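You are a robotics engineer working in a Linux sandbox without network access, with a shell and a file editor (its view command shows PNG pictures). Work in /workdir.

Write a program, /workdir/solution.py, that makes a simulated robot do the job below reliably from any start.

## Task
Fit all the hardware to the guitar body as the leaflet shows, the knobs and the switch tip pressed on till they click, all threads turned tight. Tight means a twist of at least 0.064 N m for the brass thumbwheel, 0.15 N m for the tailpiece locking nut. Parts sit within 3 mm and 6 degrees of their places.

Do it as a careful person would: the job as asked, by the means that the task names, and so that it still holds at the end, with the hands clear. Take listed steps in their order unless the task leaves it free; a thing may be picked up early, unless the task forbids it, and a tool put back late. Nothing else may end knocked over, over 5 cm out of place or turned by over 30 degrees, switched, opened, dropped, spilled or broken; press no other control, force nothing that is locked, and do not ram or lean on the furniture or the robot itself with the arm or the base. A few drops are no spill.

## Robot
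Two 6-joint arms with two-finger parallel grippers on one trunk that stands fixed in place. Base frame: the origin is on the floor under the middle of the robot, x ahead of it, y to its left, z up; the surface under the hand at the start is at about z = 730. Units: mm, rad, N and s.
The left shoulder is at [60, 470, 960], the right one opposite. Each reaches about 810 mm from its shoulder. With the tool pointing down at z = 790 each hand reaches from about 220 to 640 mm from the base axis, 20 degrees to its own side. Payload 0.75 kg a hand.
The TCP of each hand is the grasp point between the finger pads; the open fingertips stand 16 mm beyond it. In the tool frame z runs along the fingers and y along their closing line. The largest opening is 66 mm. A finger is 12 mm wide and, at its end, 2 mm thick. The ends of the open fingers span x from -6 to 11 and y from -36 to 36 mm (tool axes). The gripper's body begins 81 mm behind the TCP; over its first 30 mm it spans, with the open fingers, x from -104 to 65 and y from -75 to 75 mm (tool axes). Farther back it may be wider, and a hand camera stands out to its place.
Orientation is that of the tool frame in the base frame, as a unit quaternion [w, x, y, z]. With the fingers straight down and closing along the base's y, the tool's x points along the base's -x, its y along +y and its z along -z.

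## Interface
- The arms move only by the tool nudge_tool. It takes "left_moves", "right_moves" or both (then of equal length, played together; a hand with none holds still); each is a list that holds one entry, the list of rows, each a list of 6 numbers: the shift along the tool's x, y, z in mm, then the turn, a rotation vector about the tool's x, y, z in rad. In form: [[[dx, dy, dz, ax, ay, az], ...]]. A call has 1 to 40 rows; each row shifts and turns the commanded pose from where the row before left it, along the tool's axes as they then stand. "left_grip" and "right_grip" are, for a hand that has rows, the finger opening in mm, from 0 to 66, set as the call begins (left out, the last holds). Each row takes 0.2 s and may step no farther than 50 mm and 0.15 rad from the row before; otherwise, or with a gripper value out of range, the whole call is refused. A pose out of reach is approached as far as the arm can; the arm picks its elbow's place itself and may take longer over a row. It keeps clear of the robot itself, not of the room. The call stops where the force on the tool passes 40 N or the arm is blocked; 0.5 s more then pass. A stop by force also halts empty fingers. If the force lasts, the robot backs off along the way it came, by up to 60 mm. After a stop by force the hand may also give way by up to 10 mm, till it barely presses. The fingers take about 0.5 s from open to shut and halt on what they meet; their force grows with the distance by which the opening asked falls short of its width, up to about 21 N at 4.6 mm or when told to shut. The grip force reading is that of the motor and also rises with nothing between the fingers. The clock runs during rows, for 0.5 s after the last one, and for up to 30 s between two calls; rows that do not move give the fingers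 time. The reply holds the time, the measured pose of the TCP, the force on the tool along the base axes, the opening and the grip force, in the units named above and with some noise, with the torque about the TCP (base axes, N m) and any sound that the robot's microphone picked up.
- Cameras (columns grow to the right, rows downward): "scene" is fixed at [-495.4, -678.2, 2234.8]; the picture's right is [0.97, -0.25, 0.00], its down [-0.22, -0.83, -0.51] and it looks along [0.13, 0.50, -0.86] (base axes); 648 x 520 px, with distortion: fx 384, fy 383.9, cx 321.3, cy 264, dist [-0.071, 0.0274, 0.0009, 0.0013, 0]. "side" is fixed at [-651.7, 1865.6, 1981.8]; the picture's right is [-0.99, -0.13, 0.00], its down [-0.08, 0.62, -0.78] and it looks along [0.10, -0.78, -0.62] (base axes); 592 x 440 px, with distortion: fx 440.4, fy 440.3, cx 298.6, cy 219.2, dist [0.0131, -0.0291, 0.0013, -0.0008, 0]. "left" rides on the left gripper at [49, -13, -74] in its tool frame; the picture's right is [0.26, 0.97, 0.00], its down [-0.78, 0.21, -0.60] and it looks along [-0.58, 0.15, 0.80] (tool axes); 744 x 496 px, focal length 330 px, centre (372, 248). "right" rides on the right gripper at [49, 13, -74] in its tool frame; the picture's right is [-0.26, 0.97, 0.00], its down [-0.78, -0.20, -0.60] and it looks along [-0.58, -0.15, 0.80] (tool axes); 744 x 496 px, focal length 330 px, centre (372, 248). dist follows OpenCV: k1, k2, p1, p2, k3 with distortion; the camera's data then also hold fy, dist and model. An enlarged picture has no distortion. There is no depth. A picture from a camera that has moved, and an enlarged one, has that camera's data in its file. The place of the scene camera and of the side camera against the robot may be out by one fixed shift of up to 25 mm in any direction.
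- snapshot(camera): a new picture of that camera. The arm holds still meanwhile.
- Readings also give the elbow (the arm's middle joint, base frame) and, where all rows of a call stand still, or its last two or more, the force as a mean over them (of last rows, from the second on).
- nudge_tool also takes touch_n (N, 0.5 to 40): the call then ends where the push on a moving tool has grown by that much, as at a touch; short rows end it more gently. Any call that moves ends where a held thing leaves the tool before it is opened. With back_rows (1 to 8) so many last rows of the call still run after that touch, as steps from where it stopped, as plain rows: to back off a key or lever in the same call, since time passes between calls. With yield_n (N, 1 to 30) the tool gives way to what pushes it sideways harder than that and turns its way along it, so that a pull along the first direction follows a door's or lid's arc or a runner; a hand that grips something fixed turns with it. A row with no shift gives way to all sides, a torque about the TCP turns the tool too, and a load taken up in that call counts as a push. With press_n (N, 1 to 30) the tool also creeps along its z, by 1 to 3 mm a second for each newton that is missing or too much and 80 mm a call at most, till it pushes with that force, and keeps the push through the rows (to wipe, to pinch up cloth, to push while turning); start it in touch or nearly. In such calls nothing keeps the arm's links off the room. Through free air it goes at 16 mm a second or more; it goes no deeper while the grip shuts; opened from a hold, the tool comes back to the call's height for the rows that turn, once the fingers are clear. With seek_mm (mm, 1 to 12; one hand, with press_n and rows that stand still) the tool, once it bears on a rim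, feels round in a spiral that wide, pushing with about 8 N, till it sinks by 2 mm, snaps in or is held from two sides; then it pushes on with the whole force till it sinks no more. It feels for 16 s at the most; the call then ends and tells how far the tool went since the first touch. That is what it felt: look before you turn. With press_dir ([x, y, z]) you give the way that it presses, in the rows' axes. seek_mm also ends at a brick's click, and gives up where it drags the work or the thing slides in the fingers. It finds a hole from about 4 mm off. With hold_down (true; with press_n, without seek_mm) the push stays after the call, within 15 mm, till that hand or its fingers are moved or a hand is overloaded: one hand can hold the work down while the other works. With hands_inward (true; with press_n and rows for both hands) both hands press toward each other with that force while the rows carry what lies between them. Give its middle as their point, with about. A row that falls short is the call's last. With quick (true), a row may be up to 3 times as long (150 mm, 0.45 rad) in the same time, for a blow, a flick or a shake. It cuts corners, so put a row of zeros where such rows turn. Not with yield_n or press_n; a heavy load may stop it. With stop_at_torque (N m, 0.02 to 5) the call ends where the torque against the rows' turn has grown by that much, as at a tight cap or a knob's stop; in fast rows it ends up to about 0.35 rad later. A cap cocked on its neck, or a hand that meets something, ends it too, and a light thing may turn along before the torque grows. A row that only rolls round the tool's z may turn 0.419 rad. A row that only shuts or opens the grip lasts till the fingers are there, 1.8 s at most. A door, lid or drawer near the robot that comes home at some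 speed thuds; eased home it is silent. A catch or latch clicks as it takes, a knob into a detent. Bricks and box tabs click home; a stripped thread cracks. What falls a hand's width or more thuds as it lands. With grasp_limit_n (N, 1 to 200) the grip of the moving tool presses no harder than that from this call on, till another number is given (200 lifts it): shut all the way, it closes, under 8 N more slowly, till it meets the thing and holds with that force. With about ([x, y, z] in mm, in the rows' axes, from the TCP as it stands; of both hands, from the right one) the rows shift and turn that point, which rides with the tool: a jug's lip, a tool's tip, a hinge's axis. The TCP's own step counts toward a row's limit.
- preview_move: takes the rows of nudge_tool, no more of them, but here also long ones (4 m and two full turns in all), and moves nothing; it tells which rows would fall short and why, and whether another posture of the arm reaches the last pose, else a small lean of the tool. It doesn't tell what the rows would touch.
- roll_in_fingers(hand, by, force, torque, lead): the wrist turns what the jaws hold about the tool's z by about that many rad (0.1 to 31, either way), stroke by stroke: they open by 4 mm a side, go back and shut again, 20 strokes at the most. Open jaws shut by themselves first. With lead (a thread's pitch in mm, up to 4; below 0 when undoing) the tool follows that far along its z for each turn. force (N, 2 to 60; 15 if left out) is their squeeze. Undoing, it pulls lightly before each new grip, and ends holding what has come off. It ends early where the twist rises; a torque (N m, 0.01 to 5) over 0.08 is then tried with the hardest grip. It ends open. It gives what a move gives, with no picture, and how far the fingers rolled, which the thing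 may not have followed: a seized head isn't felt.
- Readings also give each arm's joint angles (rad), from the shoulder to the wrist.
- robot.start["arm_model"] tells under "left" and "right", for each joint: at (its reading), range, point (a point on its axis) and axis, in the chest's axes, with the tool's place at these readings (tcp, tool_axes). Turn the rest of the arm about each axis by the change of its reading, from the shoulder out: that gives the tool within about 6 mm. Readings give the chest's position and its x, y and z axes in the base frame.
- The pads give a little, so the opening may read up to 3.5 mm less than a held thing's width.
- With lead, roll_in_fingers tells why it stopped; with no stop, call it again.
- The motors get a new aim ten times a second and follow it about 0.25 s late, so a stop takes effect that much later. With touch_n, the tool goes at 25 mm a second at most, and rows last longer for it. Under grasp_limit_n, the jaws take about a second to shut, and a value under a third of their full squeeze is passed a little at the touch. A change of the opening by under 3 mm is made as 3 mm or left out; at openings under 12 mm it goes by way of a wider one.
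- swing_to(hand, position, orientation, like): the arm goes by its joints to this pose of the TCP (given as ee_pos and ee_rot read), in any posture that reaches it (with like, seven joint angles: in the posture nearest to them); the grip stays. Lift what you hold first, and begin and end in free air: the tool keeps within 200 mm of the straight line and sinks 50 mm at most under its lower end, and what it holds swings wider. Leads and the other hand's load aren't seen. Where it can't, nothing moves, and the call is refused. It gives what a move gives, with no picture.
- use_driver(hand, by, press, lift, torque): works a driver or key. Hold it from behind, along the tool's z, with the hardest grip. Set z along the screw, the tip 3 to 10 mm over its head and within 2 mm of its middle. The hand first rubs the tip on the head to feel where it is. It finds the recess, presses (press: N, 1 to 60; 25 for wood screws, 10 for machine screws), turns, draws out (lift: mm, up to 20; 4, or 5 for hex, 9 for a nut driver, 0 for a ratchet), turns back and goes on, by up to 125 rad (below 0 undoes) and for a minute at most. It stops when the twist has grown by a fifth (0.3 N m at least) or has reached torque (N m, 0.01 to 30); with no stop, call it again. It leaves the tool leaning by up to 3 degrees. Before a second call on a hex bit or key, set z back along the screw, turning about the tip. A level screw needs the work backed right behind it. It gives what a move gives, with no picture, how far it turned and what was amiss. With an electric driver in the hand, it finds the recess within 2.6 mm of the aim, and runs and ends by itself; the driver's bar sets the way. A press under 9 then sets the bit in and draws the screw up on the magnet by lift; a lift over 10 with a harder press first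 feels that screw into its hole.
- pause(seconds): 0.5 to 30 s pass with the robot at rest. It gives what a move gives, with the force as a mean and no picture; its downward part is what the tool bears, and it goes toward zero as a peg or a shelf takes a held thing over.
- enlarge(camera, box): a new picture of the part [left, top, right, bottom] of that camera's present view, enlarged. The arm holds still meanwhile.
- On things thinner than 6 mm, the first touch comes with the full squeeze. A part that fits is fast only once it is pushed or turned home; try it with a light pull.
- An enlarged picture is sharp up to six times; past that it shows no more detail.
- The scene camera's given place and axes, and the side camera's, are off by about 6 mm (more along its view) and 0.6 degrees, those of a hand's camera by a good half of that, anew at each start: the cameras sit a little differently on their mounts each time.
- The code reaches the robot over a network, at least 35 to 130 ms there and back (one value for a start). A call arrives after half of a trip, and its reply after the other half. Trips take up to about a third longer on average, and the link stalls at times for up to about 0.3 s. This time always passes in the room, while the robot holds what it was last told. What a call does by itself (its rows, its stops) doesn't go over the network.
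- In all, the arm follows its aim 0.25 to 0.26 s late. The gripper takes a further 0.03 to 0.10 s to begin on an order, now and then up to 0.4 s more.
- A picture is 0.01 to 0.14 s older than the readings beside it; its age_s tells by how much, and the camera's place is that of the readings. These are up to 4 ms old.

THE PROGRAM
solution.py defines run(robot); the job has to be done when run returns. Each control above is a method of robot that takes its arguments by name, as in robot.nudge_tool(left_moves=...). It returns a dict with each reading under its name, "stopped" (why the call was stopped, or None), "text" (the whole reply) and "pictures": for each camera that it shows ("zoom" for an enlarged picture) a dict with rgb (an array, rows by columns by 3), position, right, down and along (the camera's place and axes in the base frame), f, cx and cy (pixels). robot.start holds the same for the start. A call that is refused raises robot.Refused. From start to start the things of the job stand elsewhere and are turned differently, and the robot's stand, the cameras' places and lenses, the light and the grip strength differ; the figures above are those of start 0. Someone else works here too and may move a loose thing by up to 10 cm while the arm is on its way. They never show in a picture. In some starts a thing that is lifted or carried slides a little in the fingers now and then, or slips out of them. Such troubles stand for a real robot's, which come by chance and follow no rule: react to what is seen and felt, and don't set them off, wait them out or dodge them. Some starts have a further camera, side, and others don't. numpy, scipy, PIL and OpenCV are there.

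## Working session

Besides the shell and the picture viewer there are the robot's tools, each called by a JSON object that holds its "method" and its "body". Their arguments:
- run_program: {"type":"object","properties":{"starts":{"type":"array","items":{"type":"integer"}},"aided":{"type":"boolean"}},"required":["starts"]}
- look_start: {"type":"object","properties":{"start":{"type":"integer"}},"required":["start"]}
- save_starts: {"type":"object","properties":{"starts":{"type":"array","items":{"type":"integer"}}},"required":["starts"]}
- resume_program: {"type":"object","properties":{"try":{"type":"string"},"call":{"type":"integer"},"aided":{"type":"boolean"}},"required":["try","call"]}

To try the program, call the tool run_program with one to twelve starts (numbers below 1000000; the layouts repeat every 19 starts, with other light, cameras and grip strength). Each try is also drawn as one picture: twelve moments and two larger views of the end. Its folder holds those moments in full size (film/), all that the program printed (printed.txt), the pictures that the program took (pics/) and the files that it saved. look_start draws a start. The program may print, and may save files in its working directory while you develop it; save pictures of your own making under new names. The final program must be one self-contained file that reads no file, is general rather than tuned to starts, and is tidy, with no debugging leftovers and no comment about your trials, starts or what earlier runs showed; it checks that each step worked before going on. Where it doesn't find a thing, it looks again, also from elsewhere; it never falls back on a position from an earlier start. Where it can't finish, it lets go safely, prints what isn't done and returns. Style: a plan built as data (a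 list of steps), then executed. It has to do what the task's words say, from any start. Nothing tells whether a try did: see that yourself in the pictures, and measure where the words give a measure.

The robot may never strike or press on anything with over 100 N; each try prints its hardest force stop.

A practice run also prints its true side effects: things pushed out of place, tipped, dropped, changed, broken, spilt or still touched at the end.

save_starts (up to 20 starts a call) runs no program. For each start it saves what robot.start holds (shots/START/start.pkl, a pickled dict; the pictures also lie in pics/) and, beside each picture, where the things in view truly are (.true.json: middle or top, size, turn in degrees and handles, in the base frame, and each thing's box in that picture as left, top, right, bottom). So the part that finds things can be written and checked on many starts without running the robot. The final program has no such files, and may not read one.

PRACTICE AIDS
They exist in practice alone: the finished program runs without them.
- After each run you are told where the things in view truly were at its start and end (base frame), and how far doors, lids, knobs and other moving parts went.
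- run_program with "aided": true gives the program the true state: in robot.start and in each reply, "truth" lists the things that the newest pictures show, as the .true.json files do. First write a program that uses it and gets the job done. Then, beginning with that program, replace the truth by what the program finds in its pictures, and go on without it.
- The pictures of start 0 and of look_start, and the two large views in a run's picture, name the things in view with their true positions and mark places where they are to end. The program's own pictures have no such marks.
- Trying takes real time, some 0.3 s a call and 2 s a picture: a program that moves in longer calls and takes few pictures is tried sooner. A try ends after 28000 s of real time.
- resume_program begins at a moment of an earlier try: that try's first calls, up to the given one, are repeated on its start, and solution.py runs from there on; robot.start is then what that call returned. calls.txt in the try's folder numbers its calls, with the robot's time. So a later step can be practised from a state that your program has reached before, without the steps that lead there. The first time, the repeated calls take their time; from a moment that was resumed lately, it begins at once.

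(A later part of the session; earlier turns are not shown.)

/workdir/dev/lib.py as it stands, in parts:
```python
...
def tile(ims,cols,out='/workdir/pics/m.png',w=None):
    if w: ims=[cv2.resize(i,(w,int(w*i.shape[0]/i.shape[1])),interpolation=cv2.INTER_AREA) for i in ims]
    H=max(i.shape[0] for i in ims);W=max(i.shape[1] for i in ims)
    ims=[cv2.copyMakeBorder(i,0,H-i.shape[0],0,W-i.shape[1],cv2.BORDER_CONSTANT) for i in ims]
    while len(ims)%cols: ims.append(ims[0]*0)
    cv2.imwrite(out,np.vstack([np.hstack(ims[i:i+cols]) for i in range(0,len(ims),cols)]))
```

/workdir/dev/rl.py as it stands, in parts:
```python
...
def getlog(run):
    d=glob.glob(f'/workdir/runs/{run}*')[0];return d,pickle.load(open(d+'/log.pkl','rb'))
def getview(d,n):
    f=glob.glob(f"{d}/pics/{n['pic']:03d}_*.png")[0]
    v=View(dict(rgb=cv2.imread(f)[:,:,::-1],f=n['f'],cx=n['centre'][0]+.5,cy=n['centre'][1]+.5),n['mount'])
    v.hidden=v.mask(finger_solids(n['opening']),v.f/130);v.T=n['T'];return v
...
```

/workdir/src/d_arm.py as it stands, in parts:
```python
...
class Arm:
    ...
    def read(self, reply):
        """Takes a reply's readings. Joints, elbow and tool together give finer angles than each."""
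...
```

```bash
cd /workdir; cat src/d_arm.py src/e_bench.py
```

```text
# ----------------------------------------------------------------------------
# One arm: its kinematics, what its readings are off by, and how its soft joints are led.
# ----------------------------------------------------------------------------
JOINTS = [0, 1, 3, 4, 5, 6]
DOWN = np.diag([-1.0, 1.0, -1.0])
LEAST_BEND = 0.36                                           # of the elbow; straighter is out of reach
FRICTION = np.array([5.3, 5, 5, 1.5, 1.2, 4.3]) * 1e-3      # how far an aim must lead an unloaded joint
LEAST_STEP = np.array([1.5, 1.5, 1.5, 0, 0, 1.5]) * 1e-3
DROOP = np.array([0, 40, 29, 150, 45, 0]) * 1e-6            # for each mm of the hand's lever
STIFFNESS = np.array([43, 265, 227, 10.4, 37, 10.4]) * 1e3  # N mm / rad
LOCAL_ERROR = np.array([0.9, 0.9, 0.7, 0.004, 0.004, 0.004])


def about_axis(k, a):
    """Rotation matrices about the k-th axis."""
    a = np.asarray(a, float)
    R = np.zeros(a.shape + (3, 3))
    i, j = (k + 1) % 3, (k + 2) % 3
    R[..., k, k] = 1
    R[..., i, i] = R[..., j, j] = np.cos(a)
    R[..., j, i] = np.sin(a)
    R[..., i, j] = -np.sin(a)
    return R


def pointing(azimuth, tilt):
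    """Tool axes for fingers that lean from straight down toward an azimuth, closing level."""
    return about_axis(2, azimuth) @ about_axis(1, -np.asarray(tilt, float)) @ DOWN


def frame_of(picture):
    axes = np.array([picture["right"], picture["down"], picture["along"]]).T
    return pose(picture["position"], Rotation.from_matrix(axes).as_matrix())


class Chain:
    """Waist, shoulder, elbow and a ball wrist, with all angles counted right-handed."""

    def __init__(self, model, chest):
        point = np.array(model["point"])[JOINTS] + chest
        mirror = np.sign(model["axis"][0][2])
        self.sign = np.array([mirror, 1, 1, mirror, 1, mirror])
        self.start = np.array(model["at"])[JOINTS] * self.sign
        self.limits = np.sort(np.array(model["range"])[JOINTS] * self.sign[:, None], axis=1)
        self.shoulder = point[1]
        upper = (point[2] - point[1]) @ about_axis(2, self.start[0])
        self.upper, self.crook = norm(upper), np.arctan2(upper[0], upper[2]) - self.start[1]
        self.fore, self.hand = norm(point[4] - point[2]), norm(np.array(model["tcp"]) + chest - point[4])

    def links(self, q):
        """The tool's pose, and each joint's axis and a point on it."""
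        waist = about_axis(2, q[0])
        fore = waist @ about_axis(1, q[1] + q[2])
        rolled = fore @ about_axis(2, q[3])
        R = rolled @ about_axis(1, q[4]) @ about_axis(2, q[5])
        elbow = self.shoulder + self.upper * (waist @ about_axis(1, q[1] + self.crook))[:, 2]
        wrist = elbow + self.fore * fore[:, 2]
        axes = np.array([EZ, waist[:, 1], waist[:, 1], fore[:, 2], rolled[:, 1], R[:, 2]])
        points = np.array([self.shoulder, self.shoulder, elbow, wrist, wrist, wrist])
        return pose(wrist + self.hand * R[:, 2], R), axes, points

    def forward(self, q):
        return self.links(q)[0]

    def jacobian(self, q, point=(0, 0, 0)):
        """How a point, given in the tool's frame, shifts and turns with each joint."""
        T, axes, points = self.links(q)
        return np.hstack([cross(axes, apply(T, point) - points), axes]).T

    def inverse(self, T):
        """Joint angles for one pose or many; the elbow is straight where they are too far."""
        R = T[..., :3, :3]
        wrist = T[..., :3, 3] - self.hand * R[..., 2] - self.shoulder
        a, b = self.upper, self.fore
        bend = np.arccos(np.clip(((wrist ** 2).sum(-1) - a * a - b * b) / (2 * a * b), -1, 1))
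        waist = np.arctan2(wrist[..., 1], wrist[..., 0])
        lean = (np.arctan2(np.hypot(wrist[..., 0], wrist[..., 1]), wrist[..., 2])
                - np.arctan2(b * np.sin(bend), a + b * np.cos(bend)))
        M = np.swapaxes(about_axis(2, waist) @ about_axis(1, lean + bend), -1, -2) @ R
        return np.stack([waist, lean - self.crook, bend + self.crook, np.arctan2(M[..., 1, 2], M[..., 0, 2]),
                         np.arccos(np.clip(M[..., 2, 2], -1, 1)), np.arctan2(M[..., 2, 1], -M[..., 2, 0])], -1)

    def room(self, q):
        """How far, in rad, joint angles are from the nearest limit or stretched posture."""
        inside = np.minimum(q - self.limits[:, 0], self.limits[:, 1] - q).min(-1) - 0.05
        return np.minimum.reduce([inside, q[..., 2] - self.crook - LEAST_BEND, q[..., 4] - 0.3,
                                  1.5 - abs(q[..., 3])])


class Arm:
    def __init__(self, robot, side):
        self.robot, self.side = robot, side
        self.chain = Chain(robot.start["arm_model"][side], np.array(robot.start["chest position"]).round(-1))
        self.q = self.chain.start.copy()                # as read
        self.aim = self.q.copy()                        # as commanded
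        self.slack = np.zeros((2, 6))                   # learnt: more lead, going back and forth
        self.opening = robot.start[side + "_gripper_width"]
        self.force, self.torque, self.heard = np.zeros(3), np.zeros(3), ""
        self.held = None
        self.mount = inverse(self.chain.forward(self.q)) @ frame_of(robot.start["pictures"][side])
        self.given_mount = self.mount
        # The error of the readings: joint offsets, the base's place in the work frame, an
        # offset of the tool, and a remainder that holds only near where it was seen.
        self.error = np.zeros(21)
        self.error[6:9] = -450, 0, -739
        self.cov = np.diag(np.r_[0.06, 0.015, 0.015, [0.05] * 3, 100, 100, 12,
                                 [0.8] * 3, [0.004] * 3, LOCAL_ERROR] ** 2)
        self.seen_at = self.q

    # -- Where the tool truly is

    def tool_at(self, q, error=None):
        e = self.error if error is None else error
        T = self.chain.forward(q + e[:6]) @ pose(e[9:12], rot(e[12:15]))
        return pose(T[:3, 3] + e[6:9] + e[15:18], rot(e[18:]) @ T[:3, :3])

    @property
    def tool(self):
        return self.tool_at(self.q)

    def joints_for(self, T):
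        e, T = self.error, np.array(T)
        T[..., :3, 3] -= e[6:9] + e[15:18]
        T[..., :3, :3] = rot(-e[18:]) @ T[..., :3, :3]
        return self.chain.inverse(T @ inverse(pose(e[9:12], rot(e[12:15])))) - e[:6]

    def room(self, T):
        return self.chain.room(self.joints_for(T))

    def doubt(self):
        """Ages the remainder. Gives how the tool's pose hangs on the error, and its covariance."""
        keep = np.r_[np.ones(15), np.full(6, 0.97 * np.exp(-norm(self.q - self.seen_at) / 0.8))]
        self.error, self.seen_at = self.error * keep, self.q
        self.cov = self.cov * np.outer(keep, keep) + np.diag((1 - keep ** 2) * np.r_[np.zeros(15), LOCAL_ERROR ** 2])
        T = self.tool
        H = np.array([gap(T, self.tool_at(self.q, self.error + 1e-5 * e)) for e in np.eye(21)]).T / 1e-5
        return H, H @ self.cov @ H.T

    def correct(self, H, prior, T, posterior):
        """Takes in that the tool was seen at pose T."""
        gain = self.cov @ H.T @ np.linalg.inv(prior)
        for _ in range(3):
            self.error = self.error + gain @ gap(self.tool, T)
        self.cov = self.cov - gain @ (prior - posterior) @ gain.T

    # -- Calls to the robot

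    def read(self, reply):
        """Takes a reply's readings. Joints, elbow and tool together give finer angles than each."""
        value = {k[len(self.side) + 1:]: np.array(v) for k, v in reply.items() if k.startswith(self.side + "_")}
        q = value["joint angles"][JOINTS] * self.chain.sign
        T, axes, points = self.chain.links(q)
        measured = pose(value["ee_pos"], Rotation.from_quat(np.roll(value["ee_rot"], -1)).as_matrix())
        elbow = cross(axes, points[2] - points).T * (np.arange(6) < 2)
        noise = np.r_[[4e-4] * 6, [0.08] * 3, [8e-4] * 3, [0.08] * 3]
        A = np.vstack([np.eye(6), self.chain.jacobian(q), elbow]) / noise[:, None]
        b = np.r_[np.zeros(6), gap(T, measured), value["elbow"] - points[2]] / noise
        self.q = q + np.linalg.lstsq(A, b, rcond=None)[0]
        self.opening = float(value["gripper_width"])
        self.force = value.get("mean force", value["contact_force"])
        self.torque = value["wrist_torque"]
        self.heard = reply["text"]
        return reply

    def rows_for(self, aims):
        rows, T = [], self.chain.forward(self.aim)
        for aim in aims:
            goal = self.chain.forward(aim)
            step = gap(T, goal)
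            rolls = norm(step[:3]) < 1e-6 and norm(cross(step[3:], T[:3, 2])) < 1e-6
            count = int(max(norm(step[:3]) / 49, norm(step[3:]) / (0.41 if rolls else 0.148))) + 1
            for left in range(count, 0, -1):
                after = blend(T, goal, 1 / left)
                local = inverse(T) @ after
                rows.append(np.r_[local[:3, 3], rotvec(local[:3, :3])].tolist())
                T = after
        return rows

    def send(self, aims, grip=None, **options):
        """Plays these aims as rows. Tells whether the call ended at the torque asked for."""
        rows = self.rows_for(aims)
        if grip is not None:
            options[self.side + "_grip"] = float(np.clip(grip, 0, 66))
        for first in range(0, len(rows), 40):
            reply = self.read(self.robot.nudge_tool(**{self.side + "_moves": [rows[first:first + 40]]}, **options))
            if reply["stopped"]:
                self.stand()
                if "stop_at_torque" in options and "torque" in reply["stopped"]:
                    return True
                raise Trouble(f"the {self.side} arm was stopped: {reply['stopped']}")
        self.aim = np.array(aims[-1])
        return False

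    def swing(self, q):
        """Goes to these joint angles by an absolute command, so that the aim is known."""
        T = self.chain.forward(q)
        like = np.insert(q * self.chain.sign, 2, 0.0)
        self.read(self.robot.swing_to(hand=self.side, position=T[:3, 3].tolist(), like=like.tolist(),
                                      orientation=np.roll(Rotation.from_matrix(T[:3, :3]).as_quat(), 1).tolist()))
        self.aim = np.array(q)

    def holding(self, q, way=0):
        """The aim that brings joints to these angles the given way, or holds them there at ease."""
        droop = DROOP * self.chain.jacobian(q, (0, 0, -130))[2]
        lead = FRICTION + 0.38 * abs(droop) + np.diff(self.slack, axis=0)[0] / 2
        return q + droop + self.slack.mean(0) + way * lead

    def stand(self):
        """Takes up again after a stop, which leaves the aim unknown."""
        self.aim = self.holding(self.q)
        with suppress(self.robot.Refused):
            self.swing(self.aim)

    def rest(self, rows=1):
        self.send([self.aim] * rows)

    def grip(self, opening, force=200):
        self.send([self.aim], grip=opening, grasp_limit_n=force)

    # -- Moves

    def follow(self, path, grip=None, learn=0.2, **options):
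        """Leads the joints through these angles, each by what its friction takes."""
        aims, last, way = [], self.q, np.zeros(6)
        for q in path:
            moves = abs(q - last) > np.where(np.sign(q - last) == way, 0, LEAST_STEP)
            way, last = np.where(moves, np.sign(q - last), way), np.where(moves, q, last)
            aims.append(self.holding(last, way))
        if self.send(aims + aims[-1:], grip, **options):
            return True
        self.slack += learn * np.clip(last - self.q, -0.01, 0.01) * np.array([way < 0, way > 0])

    def line(self, T, step=12.0, about=(0, 0, 0)):
        """Joint angles along a straight way from here to pose T, easing out at its end."""
        pivot = pose(about)
        start, goal = self.tool @ pivot, T @ pivot
        way = gap(start, goal)
        count = int(np.ceil(1.5 * max(norm(way[:3]) / step, norm(way[3:]) / 0.13, 0.1)))
        shares = np.arange(1, count + 1) / count
        shares = 1.5 * shares - 0.5 * shares ** 3
        path = self.joints_for([blend(start, goal, s) @ inverse(pivot) for s in shares])
        if self.chain.room(path).min() < -0.2 or abs(np.diff(np.vstack([self.q, path]), axis=0)).max() > 1.0:
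            raise Trouble(f"the {self.side} arm can't reach there")
        # The wrist makes up for waist and elbow moves that are too small to be made well.
        idle = (abs(path - self.q).max(0) < 0.004) & np.array([1, 0, 1, 0, 0, 0], bool)
        J = self.chain.jacobian(self.q, about)[[0, 1, 2, 5]]
        path[:, ~idle] += (path - self.q)[:, idle] @ (np.linalg.pinv(J[:, ~idle]) @ J[:, idle]).T
        path[:, idle] = self.q[idle]
        return path

    def move(self, T, step=12.0, about=(0, 0, 0), **how):
        self.follow(self.line(T, step, about), **how)

    def roll(self, by, step=0.4, **options):
        """Turns the last joint alone."""
        count = int(abs(by) / step) + 1
        return self.send([self.aim + np.eye(6)[5] * by * k / count for k in range(1, count + 1)], **options)

    def press(self, force, about, steps=3):
        """Pushes down through a point of the tool with about this force."""
        bend = -force * self.chain.jacobian(self.q + self.error[:6], about)[2] / STIFFNESS
        aim = self.holding(self.q, np.tanh(bend / 0.002)) + bend
        self.send([self.aim + (aim - self.aim) * k / steps for k in range(1, steps + 1)] + [aim])

    # -- Pictures

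    def view(self, box=None):
        """A picture of the hand's camera, posed in the work frame, with the fingers masked."""
        if box is None:
            picture = self.robot.snapshot(camera=self.side)["pictures"][self.side]
        else:
            picture = self.robot.enlarge(camera=self.side, box=box)["pictures"]["zoom"]
        view = View(picture, self.mount)
        view.hidden = view.mask(finger_solids(self.opening), view.f / 130)
        view.T = self.tool @ self.mount
        return view

    def calibrate_mount(self, picture):
        """Finds how the camera sits on the hand from where it sees the fingers."""
        view, E = View(picture, self.given_mount), finger_edges(self.opening)
        shift, _ = best_shift(view, E, 30)
        guess = pose(view.T[:3, :3] @ np.r_[shift, 0] * 100 / view.f)
        fit = fit_edges([view], lambda eye: E, guess, [5] * 3 + [0.004] * 3, (16, 10, 5, 3, 2, 2),
                        mean=np.eye(4), noise=0.5)
        if fit.support > 0.5:
            self.mount = inverse(fit.T) @ self.given_mount
        return fit.support


# ----------------------------------------------------------------------------
# What is known of the bench: the parts' poses, and a height map of everything on it.
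# ----------------------------------------------------------------------------
MAP_CORNER, MAP_SIZE = np.array([-340, -660]), (760, 1320)
LEAFLET_X = 222


@dataclass(eq=False)
class Part:
    kind: Kind
    T: np.ndarray               # in the work frame; in the tool's frame while it is held
    colour: str = ""
    fitted: bool = False

    @property
    def middle(self):
        return apply(self.T, self.kind.middle)


def carried(poses, points):
    """Points, given in a frame, for many poses of that frame."""
    return points @ np.swapaxes(poses[..., :3, :3], -1, -2) + poses[..., None, :3, 3]


def poses_of(positions, axes):
    shape = np.broadcast_shapes(np.shape(positions)[:-1], axes.shape[:-2])
    T = np.tile(np.eye(4), (*shape, 1, 1))
    T[..., :3, :3], T[..., :3, 3] = axes, positions
    return T


def paint(heights, points, z):
    corners = np.round((np.asarray(points)[:, :2] - MAP_CORNER)[:, ::-1] * 8).astype(np.int32)
    cv2.fillPoly(heights, [corners], float(z), shift=3)


def height_at(heights, points):
    i, j = np.moveaxis(np.round(points[..., :2] - MAP_CORNER).astype(int), -1, 0)
    return heights[np.clip(i, 0, MAP_SIZE[0] - 1), np.clip(j, 0, MAP_SIZE[1] - 1)]


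def widened(heights, by):
    return cv2.dilate(heights, cv2.getStructuringElement(cv2.MORPH_ELLIPSE, (2 * by + 1, 2 * by + 1)))


def bare_heights():
    heights = np.full(MAP_SIZE, TABLE, np.float32)
    x0, x1, y0, y1 = BOARD
    paint(heights, rounded_box(x1 - x0, y1 - y0, 8)[0] + ((x0 + x1) / 2, (y0 + y1) / 2, 0), 0)
    paint(heights, binding(200)[0], TOP)
    for xy in CAVITIES:
        paint(heights, rounded_box(71, 39, 2)[0] + (*xy, 0), FLOOR)
    pins = [(POSTS, 6, 1.5), (POSTS, 2.5, 20.5), (STUDS, 7, 3), (STUDS, 3, 22),
            (VOLUME_POTS + TONE_POTS, 6, 2.6), (VOLUME_POTS + TONE_POTS, 3, 12),
            ([SWITCH], 16, 1), ([SWITCH], 7, 5), ([SWITCH], 1.8, 17)]
    for places, radius, height in pins:
        for xy in places:
            paint(heights, circle((*xy, 0), radius), TOP + height)
    heights[LEAFLET_X - MAP_CORNER[0]:] = 300
    return heights


BARE = bare_heights()


class Bench:
    def __init__(self):
        self.parts = []

    def heights(self, without=None):
        heights = BARE.copy()
        for part in self.parts:
            if part is not without:
                own = np.full(MAP_SIZE, TABLE, np.float32)
                corners = apply(part.T, part.kind.corners)
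                paint(own, cv2.convexHull(corners[:, :2].astype(np.float32))[:, 0], corners[:, 2].max())
                heights = np.maximum(heights, own)
        return heights

    def in_sight(self, points, eye, without=None):
        """Which points nothing on the bench hides from the eye."""
        rises = np.array([1.5, 3, 4.5, 6, 8, 10, 12.5, 15, 18, 21, 25, 30, 36, 43, 50])
        way = eye - points
        on_way = points[:, None] + way[:, None] * rises[:, None] / np.maximum(way[:, None, 2:], 1)
        return (height_at(self.heights(without), on_way) < on_way[..., 2]).all(1)
```

```bash
cd /workdir; cat src/f_sight.py src/g_travel.py; cat dev/mech.py dev/x5.py dev/devlog.py dev/rl.py dev/lib.py dev/build.sh dev/truth.py dev/c4.py
```

```text
# ----------------------------------------------------------------------------
# Seeing: where a hand is against the guitar, and where a part is.
# ----------------------------------------------------------------------------
def find_guitar(view):
    """Searches a picture from high up for the guitar on its board; gives its pose as seen."""
    least = view.image.min(2)
    red, green, blue = np.moveaxis(view.image / (view.image.mean(2, keepdims=True) + 20), 2, 0)
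    cues = np.clip(np.dstack([(least - cv2.morphologyEx(least, cv2.MORPH_OPEN, np.ones((9, 9)))) / 60,
                              ((green + blue) / 2 - red) / 0.2 * (green > 0.8 * blue),
                              (red - blue) / 0.4 - 1]), 0, 1).astype(np.float32)
    cell, half, span, eye = 4.0, np.array([300, 450]), 200, view.T[:3, 3]
    x, y = np.meshgrid(*[np.arange(-h - span, h + span, cell / 2) for h in half], indexing="ij")
    grid = np.dstack([x, y, np.full_like(x, TOP)])
    uv = view.project(grid)
    seen = view.sees(uv.reshape(-1, 2)).reshape(x.shape) & (view.depth(grid) > 20)
    above = cv2.resize(view.sample(uv, cues) * seen[..., None], None, fx=0.5, fy=0.5, interpolation=cv2.INTER_AREA)
    x0, x1, y0, y1 = BOARD
    body = binding(200)[0][:, :2]
    board = eye[:2] + (np.array([(x0, y0), (x1, y0), (x1, y1), (x0, y1)]) - eye[:2]) * (eye[2] - TOP) / eye[2]
    best = -np.inf, None
    for yaw, scale in product(np.arange(-16, 17, 4) * DEG, (0.9, 0.95, 1.0, 1.05, 1.1)):
        R = about_axis(2, yaw)
        outline, slab = [((p @ R[:2, :2].T * scale + half) / cell)[:, ::-1].round().astype(np.int32)
                         for p in (body, board)]
        white, teal, warm = np.zeros((3, *(2 * half / cell).astype(int)), np.float32)
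        cv2.polylines(white, [outline], False, 8)
        cv2.fillPoly(teal, [slab], 0.05)
        cv2.fillPoly(teal, [outline], -0.08)
        cv2.fillPoly(warm, [outline], 0.05)
        pattern = np.dstack([cv2.GaussianBlur(white, (0, 0), 1.8), teal - 0.02, warm - 0.02])
        _, score, _, (j, i) = cv2.minMaxLoc(cv2.matchTemplate(above, pattern, cv2.TM_CCORR))
        if score > best[0]:
            middle = np.array([i * cell - span, j * cell - span, TOP])
            best = score, pose(eye + (middle - eye) / scale - TOP * EZ, R)
    return best[1]


def look(arm, bench, search=False):
    """Takes a picture and corrects from the guitar's edges in it where the hand is thought to be."""
    H, prior = arm.doubt()
    view, tool = arm.view(), arm.tool
    mask = view.mask([apply(tool @ arm.held.T, arm.held.kind.corners)], 6, view.hidden) if arm.held else view.hidden
    guess = find_guitar(view) if search else np.eye(4)
    E = GUITAR_EDGES[bench.in_sight(GUITAR_EDGES[:, :3], apply(inverse(guess), view.T[:3, 3]))]
    spread = np.sqrt(np.diag(prior))
    reach = 3 * view.f * (spread[:3].max() / max(view.T[2, 3] - TOP, 60) + spread[3:].max())
    fits = []
    for widen in (1, 2.5):
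        rounds = [r for r in (25, 25, 16, 10, 6, 4) if r <= max(reach * widen, 6)] + [3, 2]
        fits.append(fit_edges([view], lambda eye: E, guess, np.linalg.inv(prior * widen ** 2), rounds, [mask],
                              tool[:3, 3], np.eye(4)))
        if fits[-1].support > 0.8:
            break
    fit = max(fits, key=lambda f: f.support)
    view.located = fit.support > 0.6 and fit.count >= 25
    if view.located:
        arm.correct(H, prior * (1 if fit is fits[0] else 1), inverse(fit.T) @ tool, fit.cov)
        view.T = arm.tool @ arm.mount
    view.fit, view.E, view.used = fit, E, mask
    return view


def close_up(arm, points, most=4.0):
    """An enlarged picture of the region of these points, given in the tool's frame."""
    camera = (points - arm.mount[:3, 3]) @ arm.mount[:3, :3]
    uv = 330 * camera[:, :2] / np.maximum(camera[:, 2:], 10) + (372, 248)
    whole = np.array([744, 496])
    size = whole * np.clip(((np.ptp(uv, axis=0) + 30) / whole).max(), 1 / most, 0.9)
    corner = np.clip((uv.min(0) + uv.max(0) - size) / 2, 0, whole - size)
    return arm.view([int(v) for v in np.r_[corner, corner + size]])


# ----------------------------------------------------------------------------
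# Getting about, and looking round.
# ----------------------------------------------------------------------------
CRUISE = 88.0       # a hand on its way keeps all of itself and its load above this


def hand_points(arm):
    points = [finger_points(66), finger_points(0), BODY_POINTS]
    return np.vstack(points + ([apply(arm.held.T, arm.held.kind.corners)] if arm.held else []))


def raised(arm, T):
    return shifted(T, max(CRUISE - apply(T, hand_points(arm))[:, 2].min(), 0) * EZ)


def rise(arm):
    T = raised(arm, arm.tool)
    if T[2, 3] > arm.tool[2, 3] + 8:
        arm.move(T, 20, learn=0.1)


def travel(arm, T, grip=None):
    """Rises, goes across by the joints, and ends at or above pose T."""
    rise(arm)
    T = raised(arm, T)
    turn = arm.joints_for(T) - arm.q
    count = int(1.5 * max(abs(turn).max() / 0.14, norm(gap(arm.tool, T)[:3]) / 45)) + 1
    shares = np.arange(1, count + 1) / count
    path = [arm.q + turn * s * s * (3 - 2 * s) for s in shares]
    lifted = arm.joints_for([raised(arm, arm.tool_at(q)) for q in path])
    arm.follow([high if abs(high - q).max() < 0.6 else q for q, high in zip(path, lifted)], grip, learn=0.1)


def effort(arm, q):
    return abs(q - arm.q) @ np.array([1, 1, 1, 0.5, 0.5, 0.3])


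def viewpoints(arm, targets, distance):
    """Poses within reach from which the camera sees a target clear of the fingers, and their cost."""
    ray = arm.mount[:3, :3] @ unit([0, -100, 330])
    azimuth, lean = np.meshgrid(np.arange(16) * np.pi / 8, [-0.25, 0, 0.25, 0.5, 0.75])
    axes = pointing(azimuth.ravel(), lean.ravel()) @ rot(turn_onto(ray, EZ))
    poses = poses_of(np.reshape(targets, (-1, 1, 3)) - axes @ (distance * ray + arm.mount[:3, 3]), axes).reshape(-1, 4, 4)
    q, points = arm.joints_for(poses), carried(poses, hand_points(arm)[::3])
    fine = (arm.chain.room(q) > 0.1) & (points[..., 0].max(1) < LEAFLET_X - 30) & (points[..., 2].min(1) > CRUISE - 8)
    return poses[fine], (np.tile(abs(lean.ravel()), len(poses) // lean.size) + 0.15 * effort(arm, q))[fine]


def covered(arm, poses, places):
    """For each pose of the tool, which places its camera would see well, with the fingers shut."""
    cameras = poses @ arm.mount
    rays = places - cameras[:, None, :3, 3]
    local = rays @ cameras[:, :3, :3]
    u, v = np.moveaxis(330 * local[..., :2] / np.maximum(local[..., 2:], 1), -1, 0)
    free = (abs(u) < 320) & (abs(v) < 200) & (v < -25 + 0.25 * abs(u))
    return free & (unit(rays)[..., 2] < -0.72)


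def tour(arm, bench, places, distance=230):
    """Looks at these places from above, and gives the pictures one by one."""
    places = np.c_[places, height_at(BARE, places)]
    while len(places):
        poses, cost = viewpoints(arm, places[::len(places) // 25 + 1], distance)
        if not len(poses):
            return
        seen = covered(arm, poses, places)
        best = int((seen.mean(1) - 0.25 * cost).argmax())
        if not seen[best].any():
            return
        travel(arm, poses[best], grip=0)
        yield look(arm, bench)
        places = places[~seen[best]]


def grid(x0, x1, y0, y1, step):
    return np.array(list(product(np.arange(x0, x1 + 0.1, step), np.arange(y0, y1 + 0.1, step))))


VERBOSE = False
def lift_to(arm, T, grip=None):
    q1 = arm.joints_for(T); n = int(np.ceil(1.5*max(abs(q1-arm.q).max()/0.13, norm(gap(arm.tool,T)[:3])/40)))+1
    assert arm.chain.room(q1) > -0.1, q1
    s = np.arange(1,n+1)/n; s = s*s*(3-2*s)
    arm.follow([arm.q+(q1-arm.q)*k for k in s], grip, learn=0.1)
def up(arm, z=110):
    T = arm.tool
    if T[2,3] < z: arm.move(shifted(T, (z-T[2,3])*EZ), 25, learn=0.1)
def tool_over(point, az, tilt=0, x=PAD_X):
    G = pose(R=pointing(az,tilt)); return shifted(G, np.array(point,float)-apply(G,(x,0,16)))
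def boot(robot):
    bench = Bench(); L, R = Arm(robot,'left'), Arm(robot,'right')
    for A in (L,R): A.calibrate_mount(robot.start['pictures'][A.side])
    park(R); park(L); return bench, L, R
def park(A):
    A.swing(A.chain.inverse(pose((300,400*np.sign(A.chain.shoulder[1]),1000), pointing(0,0))))
def wake(A, bench):
    s = np.sign(A.chain.shoulder[1])
    A.swing(A.chain.inverse(pose((330,150 if s>0 else -40,1080), pointing(-0.25*s,0)))); A.grip(0)
    look(A, bench, True)
    for p,a,t in (((-90,150,260),-0.9,0.1),((-20,150,200),-1.6,0.),((-40,120,200),0.6,-0.1),((-40,200,160),-0.3,0.4)):
        lift_to(A, pose(np.array(p)*(1,s,1),pointing(a*s,t))); look(A,bench)
def inhand(A, tag=None):
    part = A.held; K = part.kind
    z = close_up(A, apply(part.T, K.corners)); z.T = A.mount
    f = fit_edges([z], K.edges, part.T, [1.5,.7,1.0,.02,.06,.01], (16,10,6,4,3,2), about=apply(part.T,K.middle))
    print('  in hand', gap(part.T,f.T)[:3], np.degrees(gap(part.T,f.T)[3:]), '%.2f'%f.support); part.T = f.T
    overlay(f'hand{z.pic:03d}', z, [(moved(K.edges(apply(inverse(f.T),z.T[:3,3])),f.T),(0,255,0),None)])
def pick(A, bench, part, az, tip, tilt=0, x=PAD_X, spread=[3,3,.7,.01,.01,.05]):
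    K = part.kind; up(A)
    def goal():
        a = az
        if not K.round:
            a = np.arctan2(part.T[1,0],part.T[0,0]); a = az+wrap(a-az,np.pi)
        return tool_over(apply(part.T,(0,0,tip)), a, tilt, x)
    lift_to(A, shifted(goal(), 100*EZ), grip=min(K.width+16,66)); A.move(shifted(goal(), (25+K.height)*EZ)); v = look(A,bench)
    z = close_up(A, apply(inverse(A.tool)@part.T, K.corners))
    f = fit_edges([v], K.edges, part.T, spread, (10,6,4,3)); f = fit_edges([v,z], K.edges, f.T, spread, (6,4,3,2), mean=part.T); print(K.name, f.T[:3,3], '%.2f'%f.support); part.T = f.T
    overlay(f'part{z.pic:03d}', z, [(moved(K.edges(apply(inverse(f.T),z.T[:3,3])),f.T),(0,255,0),None)])
    g = goal(); A.move(shifted(g,4*EZ), 8); A.move(g, 3); print('  miss', gap(g,A.tool)[:3])
    before = A.tool
    A.grip(0); print('  width', A.opening, 'moved', gap(before,A.tool)[:3]); part.T = inverse(A.tool)@part.T; A.held = part
    part.T[1,3] -= apply(part.T,K.middle)[1]
    A.move(shifted(A.tool, 22*EZ), 5); inhand(A); up(A)
def seat_for(A, xyz, az):
    """pose of the held part, upright at xyz, with the tool's azimuth about az"""
    part = A.held
    if not part.kind.round:
        c = [pose(xyz, about_axis(2,a)) for a in (0,np.pi)]
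        return max(c, key=lambda S: -(S@inverse(part.T))[:3,0]@heading(np.array(az)))
    G = inverse(part.T); a = np.arctan2(G[1,1],G[0,1])-np.pi/2
    return pose(xyz, about_axis(2,az-a))
def insert(A, bench, xy, top, az, first=3.0, need=1.2, tries=12):
    part = A.held
    at = lambda h, off=np.zeros(3): shifted(seat_for(A,(*xy,top),az),h*EZ+off)@inverse(part.T); P = lambda: part.T[:3,3]
    where = lambda: (A.tool@part.T)[:3,3]-(*xy,top)
    lift_to(A, at(50)); A.move(at(10)); look(A,bench); inhand(A)
    for k in range(tries):
        A.move(at(3),4,P()); a = where()
        A.move(at(-first),2,P(),learn=0); b = where(); print('  peck',k,a,b,A.force,sounds(A))
        if b[2] < -need: return True
        A.move(at(7),6,P(),learn=0.1)
        if k%3==2: look(A,bench); inhand(A)
def sink(A, xy, z, az, forces=(2,4)):
    part = A.held; where = lambda: (A.tool@part.T)[:3,3]-(*xy,0)
    goal = where()[2]
    while goal - where()[2] > -3.5:
        goal -= 3
        A.move(seat_for(A,(*xy,goal),az)@inverse(part.T),2,part.T[:3,3],learn=0); print('  sink %.1f'%goal,where(),A.force,sounds(A))
        if goal < z-6: break
    for f in forces: A.press(f, part.T[:3,3]); print('  press',f,where(),A.force,sounds(A))
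def release(A, bench, extra=8):
    part = A.held; part.T = A.tool@part.T; A.held = None
    A.send([A.holding(A.q)]); A.grip(min(66,part.kind.width+extra)); A.move(shifted(A.tool,25*EZ),6)
    v = look(A,bench); K = part.kind
    z = close_up(A, apply(inverse(A.tool)@part.T, K.corners))
    f = fit_edges([z], K.edges, part.T, [1,1,3,.05,.05,.03], (16,10,6,4,3,2)); part.T = f.T
    print('  left at', f.T[:3,3], np.degrees(f.T[:2,2]), '%.2f'%f.support)
    overlay(f'left{z.pic:03d}', z, [(moved(K.edges(apply(inverse(f.T),z.T[:3,3])),f.T),(0,255,0),None)])
def twist(A, xy, by, push=0., step=0.14, **o):
    """turns the tool clockwise (seen from above) about an upright axis"""
    T = A.tool; n = int(np.ceil(abs(by)/step))
    path = A.joints_for([shifted(turned(T, -EZ*by*k/n, np.r_[xy,0.]), -push*k/n*EZ) for k in range(1,n+1)])
    assert A.chain.room(path).min() > -0.1
    return A.follow(path, learn=0, **o)
def screw(A, bench, xy, tip_lo, lead=0.12, most=14):
    part = A.held; wide = part.kind.width+18; z = apply(A.tool,(PAD_X,0,16))[2]
    def show(tag): print(' ', tag, 'q5 %.2f'%A.q[5], 'Mz', A.torque[2], apply(inverse(A.tool),(*xy,z+2))[:2], 'tip %.1f'%apply(A.tool,(PAD_X,0,16))[2], A.opening, sounds(A))
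    def regrip(q5):
        A.send([A.holding(A.q)], grip=wide); A.roll(q5-A.q[5])
        a = np.arctan2(A.tool[1,1],A.tool[0,1])-np.pi/2
        A.move(tool_over((*xy,z),a),3,learn=0.1); A.grip(0)
    for stroke in range(most):
        if stroke: regrip(-2.6)
        by = 2.6-A.q[5]; z = max(tip_lo, z-lead*by)
        hit = twist(A, xy, by, apply(A.tool,(PAD_X,0,16))[2]-z, stop_at_torque=0.08); show(f'stroke {stroke}')
        if hit:
            m = []
            regrip(0)
            for k in range(3): A.roll(0.08); m.append(A.torque[2])
            print('  final', m, sounds(A))
            if max(m) > 0.3: break
    part.T = inverse(A.tool)@pose((*xy,z-0.5 if part.kind is WHEEL else 57)); release(A, bench)
def run(robot):
    try: body(Tap(robot))
    except Exception: traceback.print_exc(file=__import__('sys').stdout)
    save_log()
def left_job(robot):
    bench, L, R = boot(robot); wake(L, bench)
    for xy, p in zip(POSTS, ((33,288),(33,340))):
        w = Part(WHEEL, pose((*p,7))); pick(L, bench, w, -0.5, 0.3)
        insert(L, bench, xy, TOP+20.5, 1.5); sink(L, xy, 44, 1.5, ()); screw(L, bench, xy, 43.2); keep('w%d'%p[1], robot, bench, L, R)
    b = Part(BRIDGE, pose((83,290,7), about_axis(2,np.pi/2))); pick(L, bench, b, -1.57, 1.5)
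    insert(L, bench, (0,48), TOP+20.5, 0); sink(L, (0,48), 49.5, 0, ()); release(L, bench); keep('bridge', robot, bench, L, R)
    b = Part(TAILPIECE, pose((129,290,7), about_axis(2,np.pi/2))); pick(L, bench, b, -1.57, 2)
    insert(L, bench, (0,102), TOP+22, 0); sink(L, (0,102), 45, 0, ()); release(L, bench); keep('tail', robot, bench, L, R)
    n = Part(NUT, pose((-19,276,0))); pick(L, bench, n, -0.5, 5.5); xy = STUDS[0]
    insert(L, bench, xy, TOP+22, 1.5, need=0.8); sink(L, xy, 57, 1.5, ()); keep('nut', robot, bench, L, R); screw(L, bench, xy, 62.5); keep('nut1', robot, bench, L, R)
def right_job(robot):
    bench, L, R = boot(robot); wake(L, bench)
    for p, xy in (((-158,252),VOLUME_POTS[0]), ((-67,351),VOLUME_POTS[1])):
        n = Part(KNOB, pose((*p,0))); pick(L, bench, n, -0.5, 4)
        insert(L, bench, xy, TOP+12, -0.6, need=0.8); sink(L, xy, 45, -0.6, (6,9,12,15,18,22,26) if xy==VOLUME_POTS[0] else ()); release(L, bench)
        top = apply(n.T,(0,0,14)); L.grip(0); L.move(tool_over(top+2*EZ,-0.6),6); L.move(tool_over(top-2*EZ,-0.6),2,learn=0)
        for f in (3,6,9,12,15,18,22,26,30): L.press(f,(PAD_X,0,16)); print('  tip press',f,apply(L.tool,(PAD_X,0,16))-(*xy,0),L.force,sounds(L))
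        up(L)
    park(L); wake(R, bench); keep('R', robot, bench, L, R); xy = CAVITIES[1]
    s = Part(SHIM, pose((-110,-258,0))); pick(R, bench, s, 0, 4.3)
    insert(R, bench, xy, TOP, 0); sink(R, xy, 37, 0, ()); s.T = shifted(s.T, 11*EZ); release(R, bench); keep('shim', robot, bench, L, R)
    s = Part(PICKUP, pose((2,-276,0), about_axis(2,5*DEG))); pick(R, bench, s, 0, 11)
    insert(R, bench, xy, TOP, 0); sink(R, xy, 33.5, 0, ()); release(R, bench); keep('pickup', robot, bench, L, R, s)
    u = Part(SURROUND, pose((101,-258,7))); pick(R, bench, u, 0, 1.5)
    insert(R, bench, tuple(s.T[:2,3]), 53, 0); sink(R, tuple(s.T[:2,3]), 42, 0, ()); release(R, bench); up(R)
def body(robot):
    (left_job if os.getcwd().endswith('start1') else right_job)(robot)


# ---- DEV ONLY
import pickle, time, os, traceback
np.set_printoptions(precision=2, suppress=True, linewidth=200)
LOG = []
class Tap:
    def __init__(s, r):
        s.r = r; s.start = r.start; s.Refused = r.Refused; s.n = 0; s.pic = 0; s.t = 0
    def __getattr__(s, name):
        def f(**k):
            r = getattr(s.r, name)(**k); s.n += 1
            if name in ('snapshot', 'enlarge'): s.pic += 1
            if r.get('t'): s.t = r['t']
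            LOG.append(('call', s.n, name, k, {a: b for a, b in r.items() if a != 'pictures'}))
            return r
        return f
def note(tag, **k): LOG.append((tag, k))
def save_log(): pickle.dump(LOG, open('log.pkl', 'wb'))
def overlay(name, view, sets, sc=1):
    im = view.rgb[:, :, ::-1].copy()
    if sc != 1: im = cv2.resize(im, None, fx=sc, fy=sc, interpolation=cv2.INTER_CUBIC)
    for E, col, mask in sets:
        uv = view.project(E[:, :3]); ok = view.sees(uv, mask) & (view.depth(E[:, :3]) > 20)
        for p in uv[ok]: cv2.circle(im, tuple(int(x) for x in ((p + 0.5) * sc - 0.5) * 16), 14, col, -1, cv2.LINE_AA, 4)
    cv2.imwrite(name + '.jpg', im, [cv2.IMWRITE_JPEG_QUALITY, 90])
_follow = Arm.follow
def follow(s, path, grip=None, learn=0.2, **o):
    q0, lead = s.q.copy(), s.slack.copy(); r = _follow(s, path, grip, learn, **o)
    note('follow', side=s.side, q0=q0, path=np.array(path), q=s.q.copy(), aim=s.aim.copy(), sag=lead, learn=learn, call=s.robot.n, miss=gap(s.tool, s.tool_at(path[-1])))
    return r
Arm.follow = follow
_view = Arm.view
def view(s, box=None):
    v = _view(s, box); v.pic = s.robot.pic
    note('view', side=s.side, pic=v.pic, q=s.q.copy(), T=v.T.copy(), mount=s.mount, opening=s.opening, f=v.f, centre=v.centre, held=s.held and (s.held.kind.name, s.held.T.copy()), call=s.robot.n)
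    return v
Arm.view = view
_look = look
def look(arm, bench, search=False):
    T = arm.tool; v = _look(arm, bench, search)
    note('look', side=arm.side, pic=v.pic, T=v.T.copy(), tool=arm.tool, q=arm.q.copy(), step=gap(T, arm.tool), support=v.fit.support, count=v.fit.count, located=v.located, cov=v.fit.cov, error=arm.error.copy())
    if VERBOSE or not v.located: print(f'  look {arm.side[0]} p{v.pic} c{arm.robot.n} sup {v.fit.support:.2f} n{v.fit.count}', gap(T, arm.tool)[:3], np.degrees(gap(T, arm.tool)[3:]), 'sd', np.sqrt(np.diag(v.fit.cov))[:3])
    if not v.located or v.fit.support < 0.8: overlay(f'look{v.pic:03d}', v, [(v.E, (0, 255, 0), v.used)])
    return v
VERBOSE = True

def sounds(arm):
    return [l for l in arm.heard.split('\n') if not l.startswith(('left', 'right', 'chest', 't:'))]
import io
class _P(pickle.Pickler):
    def persistent_id(s, o):
        if isinstance(o, Tap): return ('robot',)
        if isinstance(o, type) and globals().get(o.__name__) is o and o.__module__ == __name__: return ('g', o.__name__)
        if isinstance(o, Kind): return ('g', [k for k, v in globals().items() if v is o][0])
def keep(name, robot, *things):
    _P(open(f'/workdir/dev/state_{name}.pkl', 'wb')).dump(things); print('KEPT', name, 'at call', robot.n)
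def back(name, robot):
    class U(pickle.Unpickler):
        def persistent_load(s, i): return robot if i[0] == 'robot' else globals()[i[1]]
    return U(open(f'/workdir/dev/state_{name}.pkl', 'rb')).load()
from lib import *
def getlog(run):
    d=glob.glob(f'/workdir/runs/{run}*')[0];return d,pickle.load(open(d+'/log.pkl','rb'))
def getview(d,n):
    f=glob.glob(f"{d}/pics/{n['pic']:03d}_*.png")[0]
    v=View(dict(rgb=cv2.imread(f)[:,:,::-1],f=n['f'],cx=n['centre'][0]+.5,cy=n['centre'][1]+.5),n['mount'])
    v.hidden=v.mask(finger_solids(n['opening']),v.f/130);v.T=n['T'];return v
S0=pickle.load(open('/workdir/runs/008_start11/log.pkl','rb'))[0][2]
CH={h:Chain(S0['arm_model'][h],np.array([0,0,960.])) for h in('left','right')}
import sys,glob,os
sys.path.insert(0,'/workdir/dev')
from load import *
for f in sorted(glob.glob('/workdir/src/*.py')): exec(compile(open(f).read(),f,'exec'))
np.set_printoptions(precision=2,suppress=True,linewidth=200)
def mkview(v,T=None):
    return View(dict(rgb=img(v),f=v['f'],cx=v['cx'],cy=v['cy']),pose(v['p'],Rotation.from_matrix(v['R']).as_matrix()) if T is None else T)
def draw(view,E,im=None,col=(0,255,0),sc=1,mask=None):
    if im is None:
        im=view.rgb[:,:,::-1].copy()
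        if sc!=1: im=cv2.resize(im,None,fx=sc,fy=sc,interpolation=cv2.INTER_CUBIC)
    uv=view.project(E[:,:3]);ok=view.sees(uv,mask)&(view.depth(E[:,:3])>20)
    for p in uv[ok]: cv2.circle(im,tuple(int(x) for x in ((p+0.5)*sc-0.5)*16),16,col,-1,cv2.LINE_AA,4)
    return im
def tile(ims,cols,out='/workdir/pics/m.png',w=None):
    if w: ims=[cv2.resize(i,(w,int(w*i.shape[0]/i.shape[1])),interpolation=cv2.INTER_AREA) for i in ims]
    H=max(i.shape[0] for i in ims);W=max(i.shape[1] for i in ims)
    ims=[cv2.copyMakeBorder(i,0,H-i.shape[0],0,W-i.shape[1],cv2.BORDER_CONSTANT) for i in ims]
    while len(ims)%cols: ims.append(ims[0]*0)
    cv2.imwrite(out,np.vstack([np.hstack(ims[i:i+cols]) for i in range(0,len(ims),cols)]))
#!/bin/bash
# build.sh [dev scripts]: concatenates src (+ dev logging + scripts) into solution.py
cd /workdir
if [ -n "$1" ]; then (cat src/*.py dev/devlog.py; cd dev; cat "$@") > solution.py; else cat src/*.py > solution.py; fi
python3 -m py_compile solution.py && wc -l solution.py
import json,glob,numpy as np
def truth(s):
    seen={}
    for f in glob.glob(f'/workdir/shots/{s%19}/pics/*.true.json'):
        d=json.load(open(f));L=d if isinstance(d,list) else [v for v in d.values() if isinstance(v,list)][0]
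        for t in L:
            key=[k for k in t if 'mid' in k or 'top' in k or 'cent' in k][0]
            seen[(t['name'],tuple(t[key]))]=t
    return seen
if __name__=='__main__':
    for s in(6,11,12,15):
        print(s,'; '.join('%s %s'%(k[0].split()[0][:5]+k[0].split()[-1],(np.array(k[1])-[449,0,739]).round().astype(int).tolist()) for k in sorted(truth(s)) if any(w in k[0] for w in('nut','knob','tip','shim','nickel pickup'))))
from gm2 import *
from truth import truth
C={0:(449,-50),2:(499,0),3:(549,0),8:(549,0),9:(549,0),5:(499,-50),7:(449,100),13:(499,100),16:(499,50),17:(549,100),1:(449,50),4:(449,50),10:(449,50),14:(449,50),18:(449,50),6:(449,0),11:(449,0),12:(449,0),15:(449,0)}
if __name__=='__main__':
  ims=[]
  for s in range(19):
    c=json.load(open(f'/workdir/shots/{s}/pics/000_scene.json'));im=cv2.imread(f'/workdir/shots/{s}/pics/000_scene.png')
    R=np.array([c['right'],c['down'],c['along']]);Km=np.array([[c['f'],0,c['cx']],[0,c.get('fy',c['f']),c['cy']],[0,0,1]])
    X,Y=np.meshgrid(np.arange(-250,480,2.),np.arange(560,-560,-2.));P=np.stack([X+C[s][0],Y+C[s][1],X*0+735],-1).reshape(-1,3)
    uv=cv2.projectPoints((P-c['position'])@R.T,np.zeros(3),np.zeros(3),Km,np.array(c.get('dist',[0]*5),float))[0].reshape(*X.shape,2).astype('f4')
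    o=cv2.remap(im,uv[...,0],uv[...,1],cv2.INTER_CUBIC);cv2.putText(o,str(s),(4,20),0,0.7,(0,255,0),2);ims.append(o)
  tile(ims,7,w=270)
```

View /workdir/start0/pics/000_left.png

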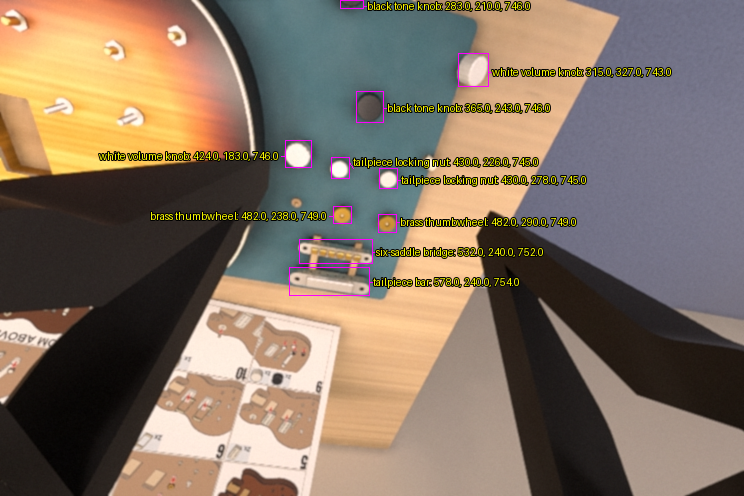

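```bash
cd /workdir; ls runs/020_start1 runs/020_start1/pics | head -60; head -30 runs/020_start1/calls.txt | cut -c1-150; ls pics | head -50; cat shots/1/pics/000_scene.true.json | head -c 1200
```

```text
runs/020_start1:
calls.txt
film
film.png
hand008.jpg
hand010.jpg
log.pkl
look006.jpg
part007.jpg
pics
printed.txt
solution.py

runs/020_start1/pics:
000_left.json
000_left.png
000_right.json
000_right.png
000_scene.json
000_scene.png
000_side.json
000_side.png
006_left.json
006_left.png
009_left.json
009_left.png
011_left.json
011_left.png
014_left.json
014_left.png
016_left.json
016_left.png
020_left.json
020_left.png
021_zoom.json
021_zoom.png
027_zoom.json
027_zoom.png
032_left.json
032_left.png
033_zoom.json
033_zoom.png
1 2.4 s swing_to
2 3.8 s swing_to
3 5.5 s swing_to
4 6.7 s nudge_tool
5 6.8 s snapshot
6 10.7 s nudge_tool
7 10.8 s snapshot
8 13.8 s nudge_tool
9 13.9 s snapshot
10 20.1 s nudge_tool
11 20.2 s snapshot
12 23.5 s nudge_tool
13 23.6 s snapshot
14 26.2 s nudge_tool
15 28.8 s nudge_tool
16 28.9 s snapshot
17 29.1 s enlarge
18 30.9 s nudge_tool
19 32.3 s nudge_tool
20 33.3 s nudge_tool
21 35.5 s nudge_tool
22 35.5 s enlarge
23 37.2 s nudge_tool
24 44.0 s nudge_tool
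25 45.8 s nudge_tool
26 45.9 s snapshot
27 46.0 s enlarge
28 47.5 s nudge_tool
29 48.9 s nudge_tool
30 50.3 s nudge_tool
a.png
b.png
m.png
mL0.png
mL1.png
mR0.png
mR1.png
{"time_s": 0.0, "things": [{"name": "maple pickup shim", "centre": [339.0, -208.0, 743.0], "size": [37.0, 69.0, 8.0], "yaw": -90.0, "tilt": 0, "foot_top_z": [739.0, 747.0], "box": [483, 322, 502, 334]}, {"name": "nickel pickup", "centre": [451.0, -226.0, 749.0], "size": [38.0, 70.0, 20.0], "yaw": 95.0, "tilt": 0, "foot_top_z": [739.0, 759.0]}, {"name": "pickup surround", "centre": [550.0, -208.0, 750.0], "size": [46.0, 90.0, 8.0], "yaw": -90.0, "tilt": 0, "foot_top_z": [746.0, 754.0], "box": [522, 305, 540, 320]}, {"name": "maple pickup shim", "centre": [293.0, -288.0, 743.0], "size": [37.0, 69.0, 8.0], "yaw": -62.0, "tilt": 0, "foot_top_z": [739.0, 747.0], "box": [489, 339, 501, 355]}, {"name": "nickel pickup", "centre": [438.0, -310.0, 749.0], "size": [38.0, 70.0, 20.0], "yaw": -170.0, "tilt": 0, "foot_top_z": [739.0, 759.0], "box": [518, 330, 537, 348]}, {"name": "pickup surround", "centre": [550.0, -284.0, 750.0], "size": [46.0, 90.0, 8.0], "yaw": -90.0, "tilt": 0, "foot_top_z": [746.0, 754.0], "box": [530, 318, 553, 333]}, {"name": "six-saddle bridge", "centre": [532.0, 340.0, 752.0], "size": [14.0, 88.0, 13.0], "yaw": 0.0, "tilt": 0, "foot_top_z": [746.0, 759.0], "box": [449,
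```

```bash
cd /workdir; python3 - <<'E'
import re
s=open('dev/rl.py').read()
s=s.replace('''f=glob.glob(f"{d}/pics/{n['pic']:03d}_*.png")[0]''','''f=[p for p in sorted(glob.glob(f"{d}/pics/*.png"),key=lambda p:int(os.path.basename(p).split('_')[0])) if not os.path.basename(p).startswith('000_')][n['pic']-1]''')
open('dev/rl.py','w').write(s)
E
cat > /tmp/t.py <<'E'
from rl import *
d,L=getlog('020_start1')
V=[n[1] for n in L if n[0]=='view']
ims=[]
for n in V[:4]:
    v=getview(d,n); im=v.rgb[:,:,::-1].copy()
    u,w=np.meshgrid(np.arange(744)-372,np.arange(496)-248)
    free=(abs(u)<320)&(abs(w)<200)&(w<-25+0.25*abs(u))
    c,_=cv2.findContours(free.astype(np.uint8),cv2.RETR_LIST,cv2.CHAIN_APPROX_SIMPLE);cv2.drawContours(im,c,-1,(0,255,0),1)
    c,_=cv2.findContours(v.hidden,cv2.RETR_LIST,cv2.CHAIN_APPROX_SIMPLE);cv2.drawContours(im,c,-1,(0,0,255),1)
    ims.append(im)
tile(ims,2,w=600)
E
cd dev; PYTHONPATH=$PYTHONPATH:. python3 /tmp/t.py
```

```text
(no output)
```

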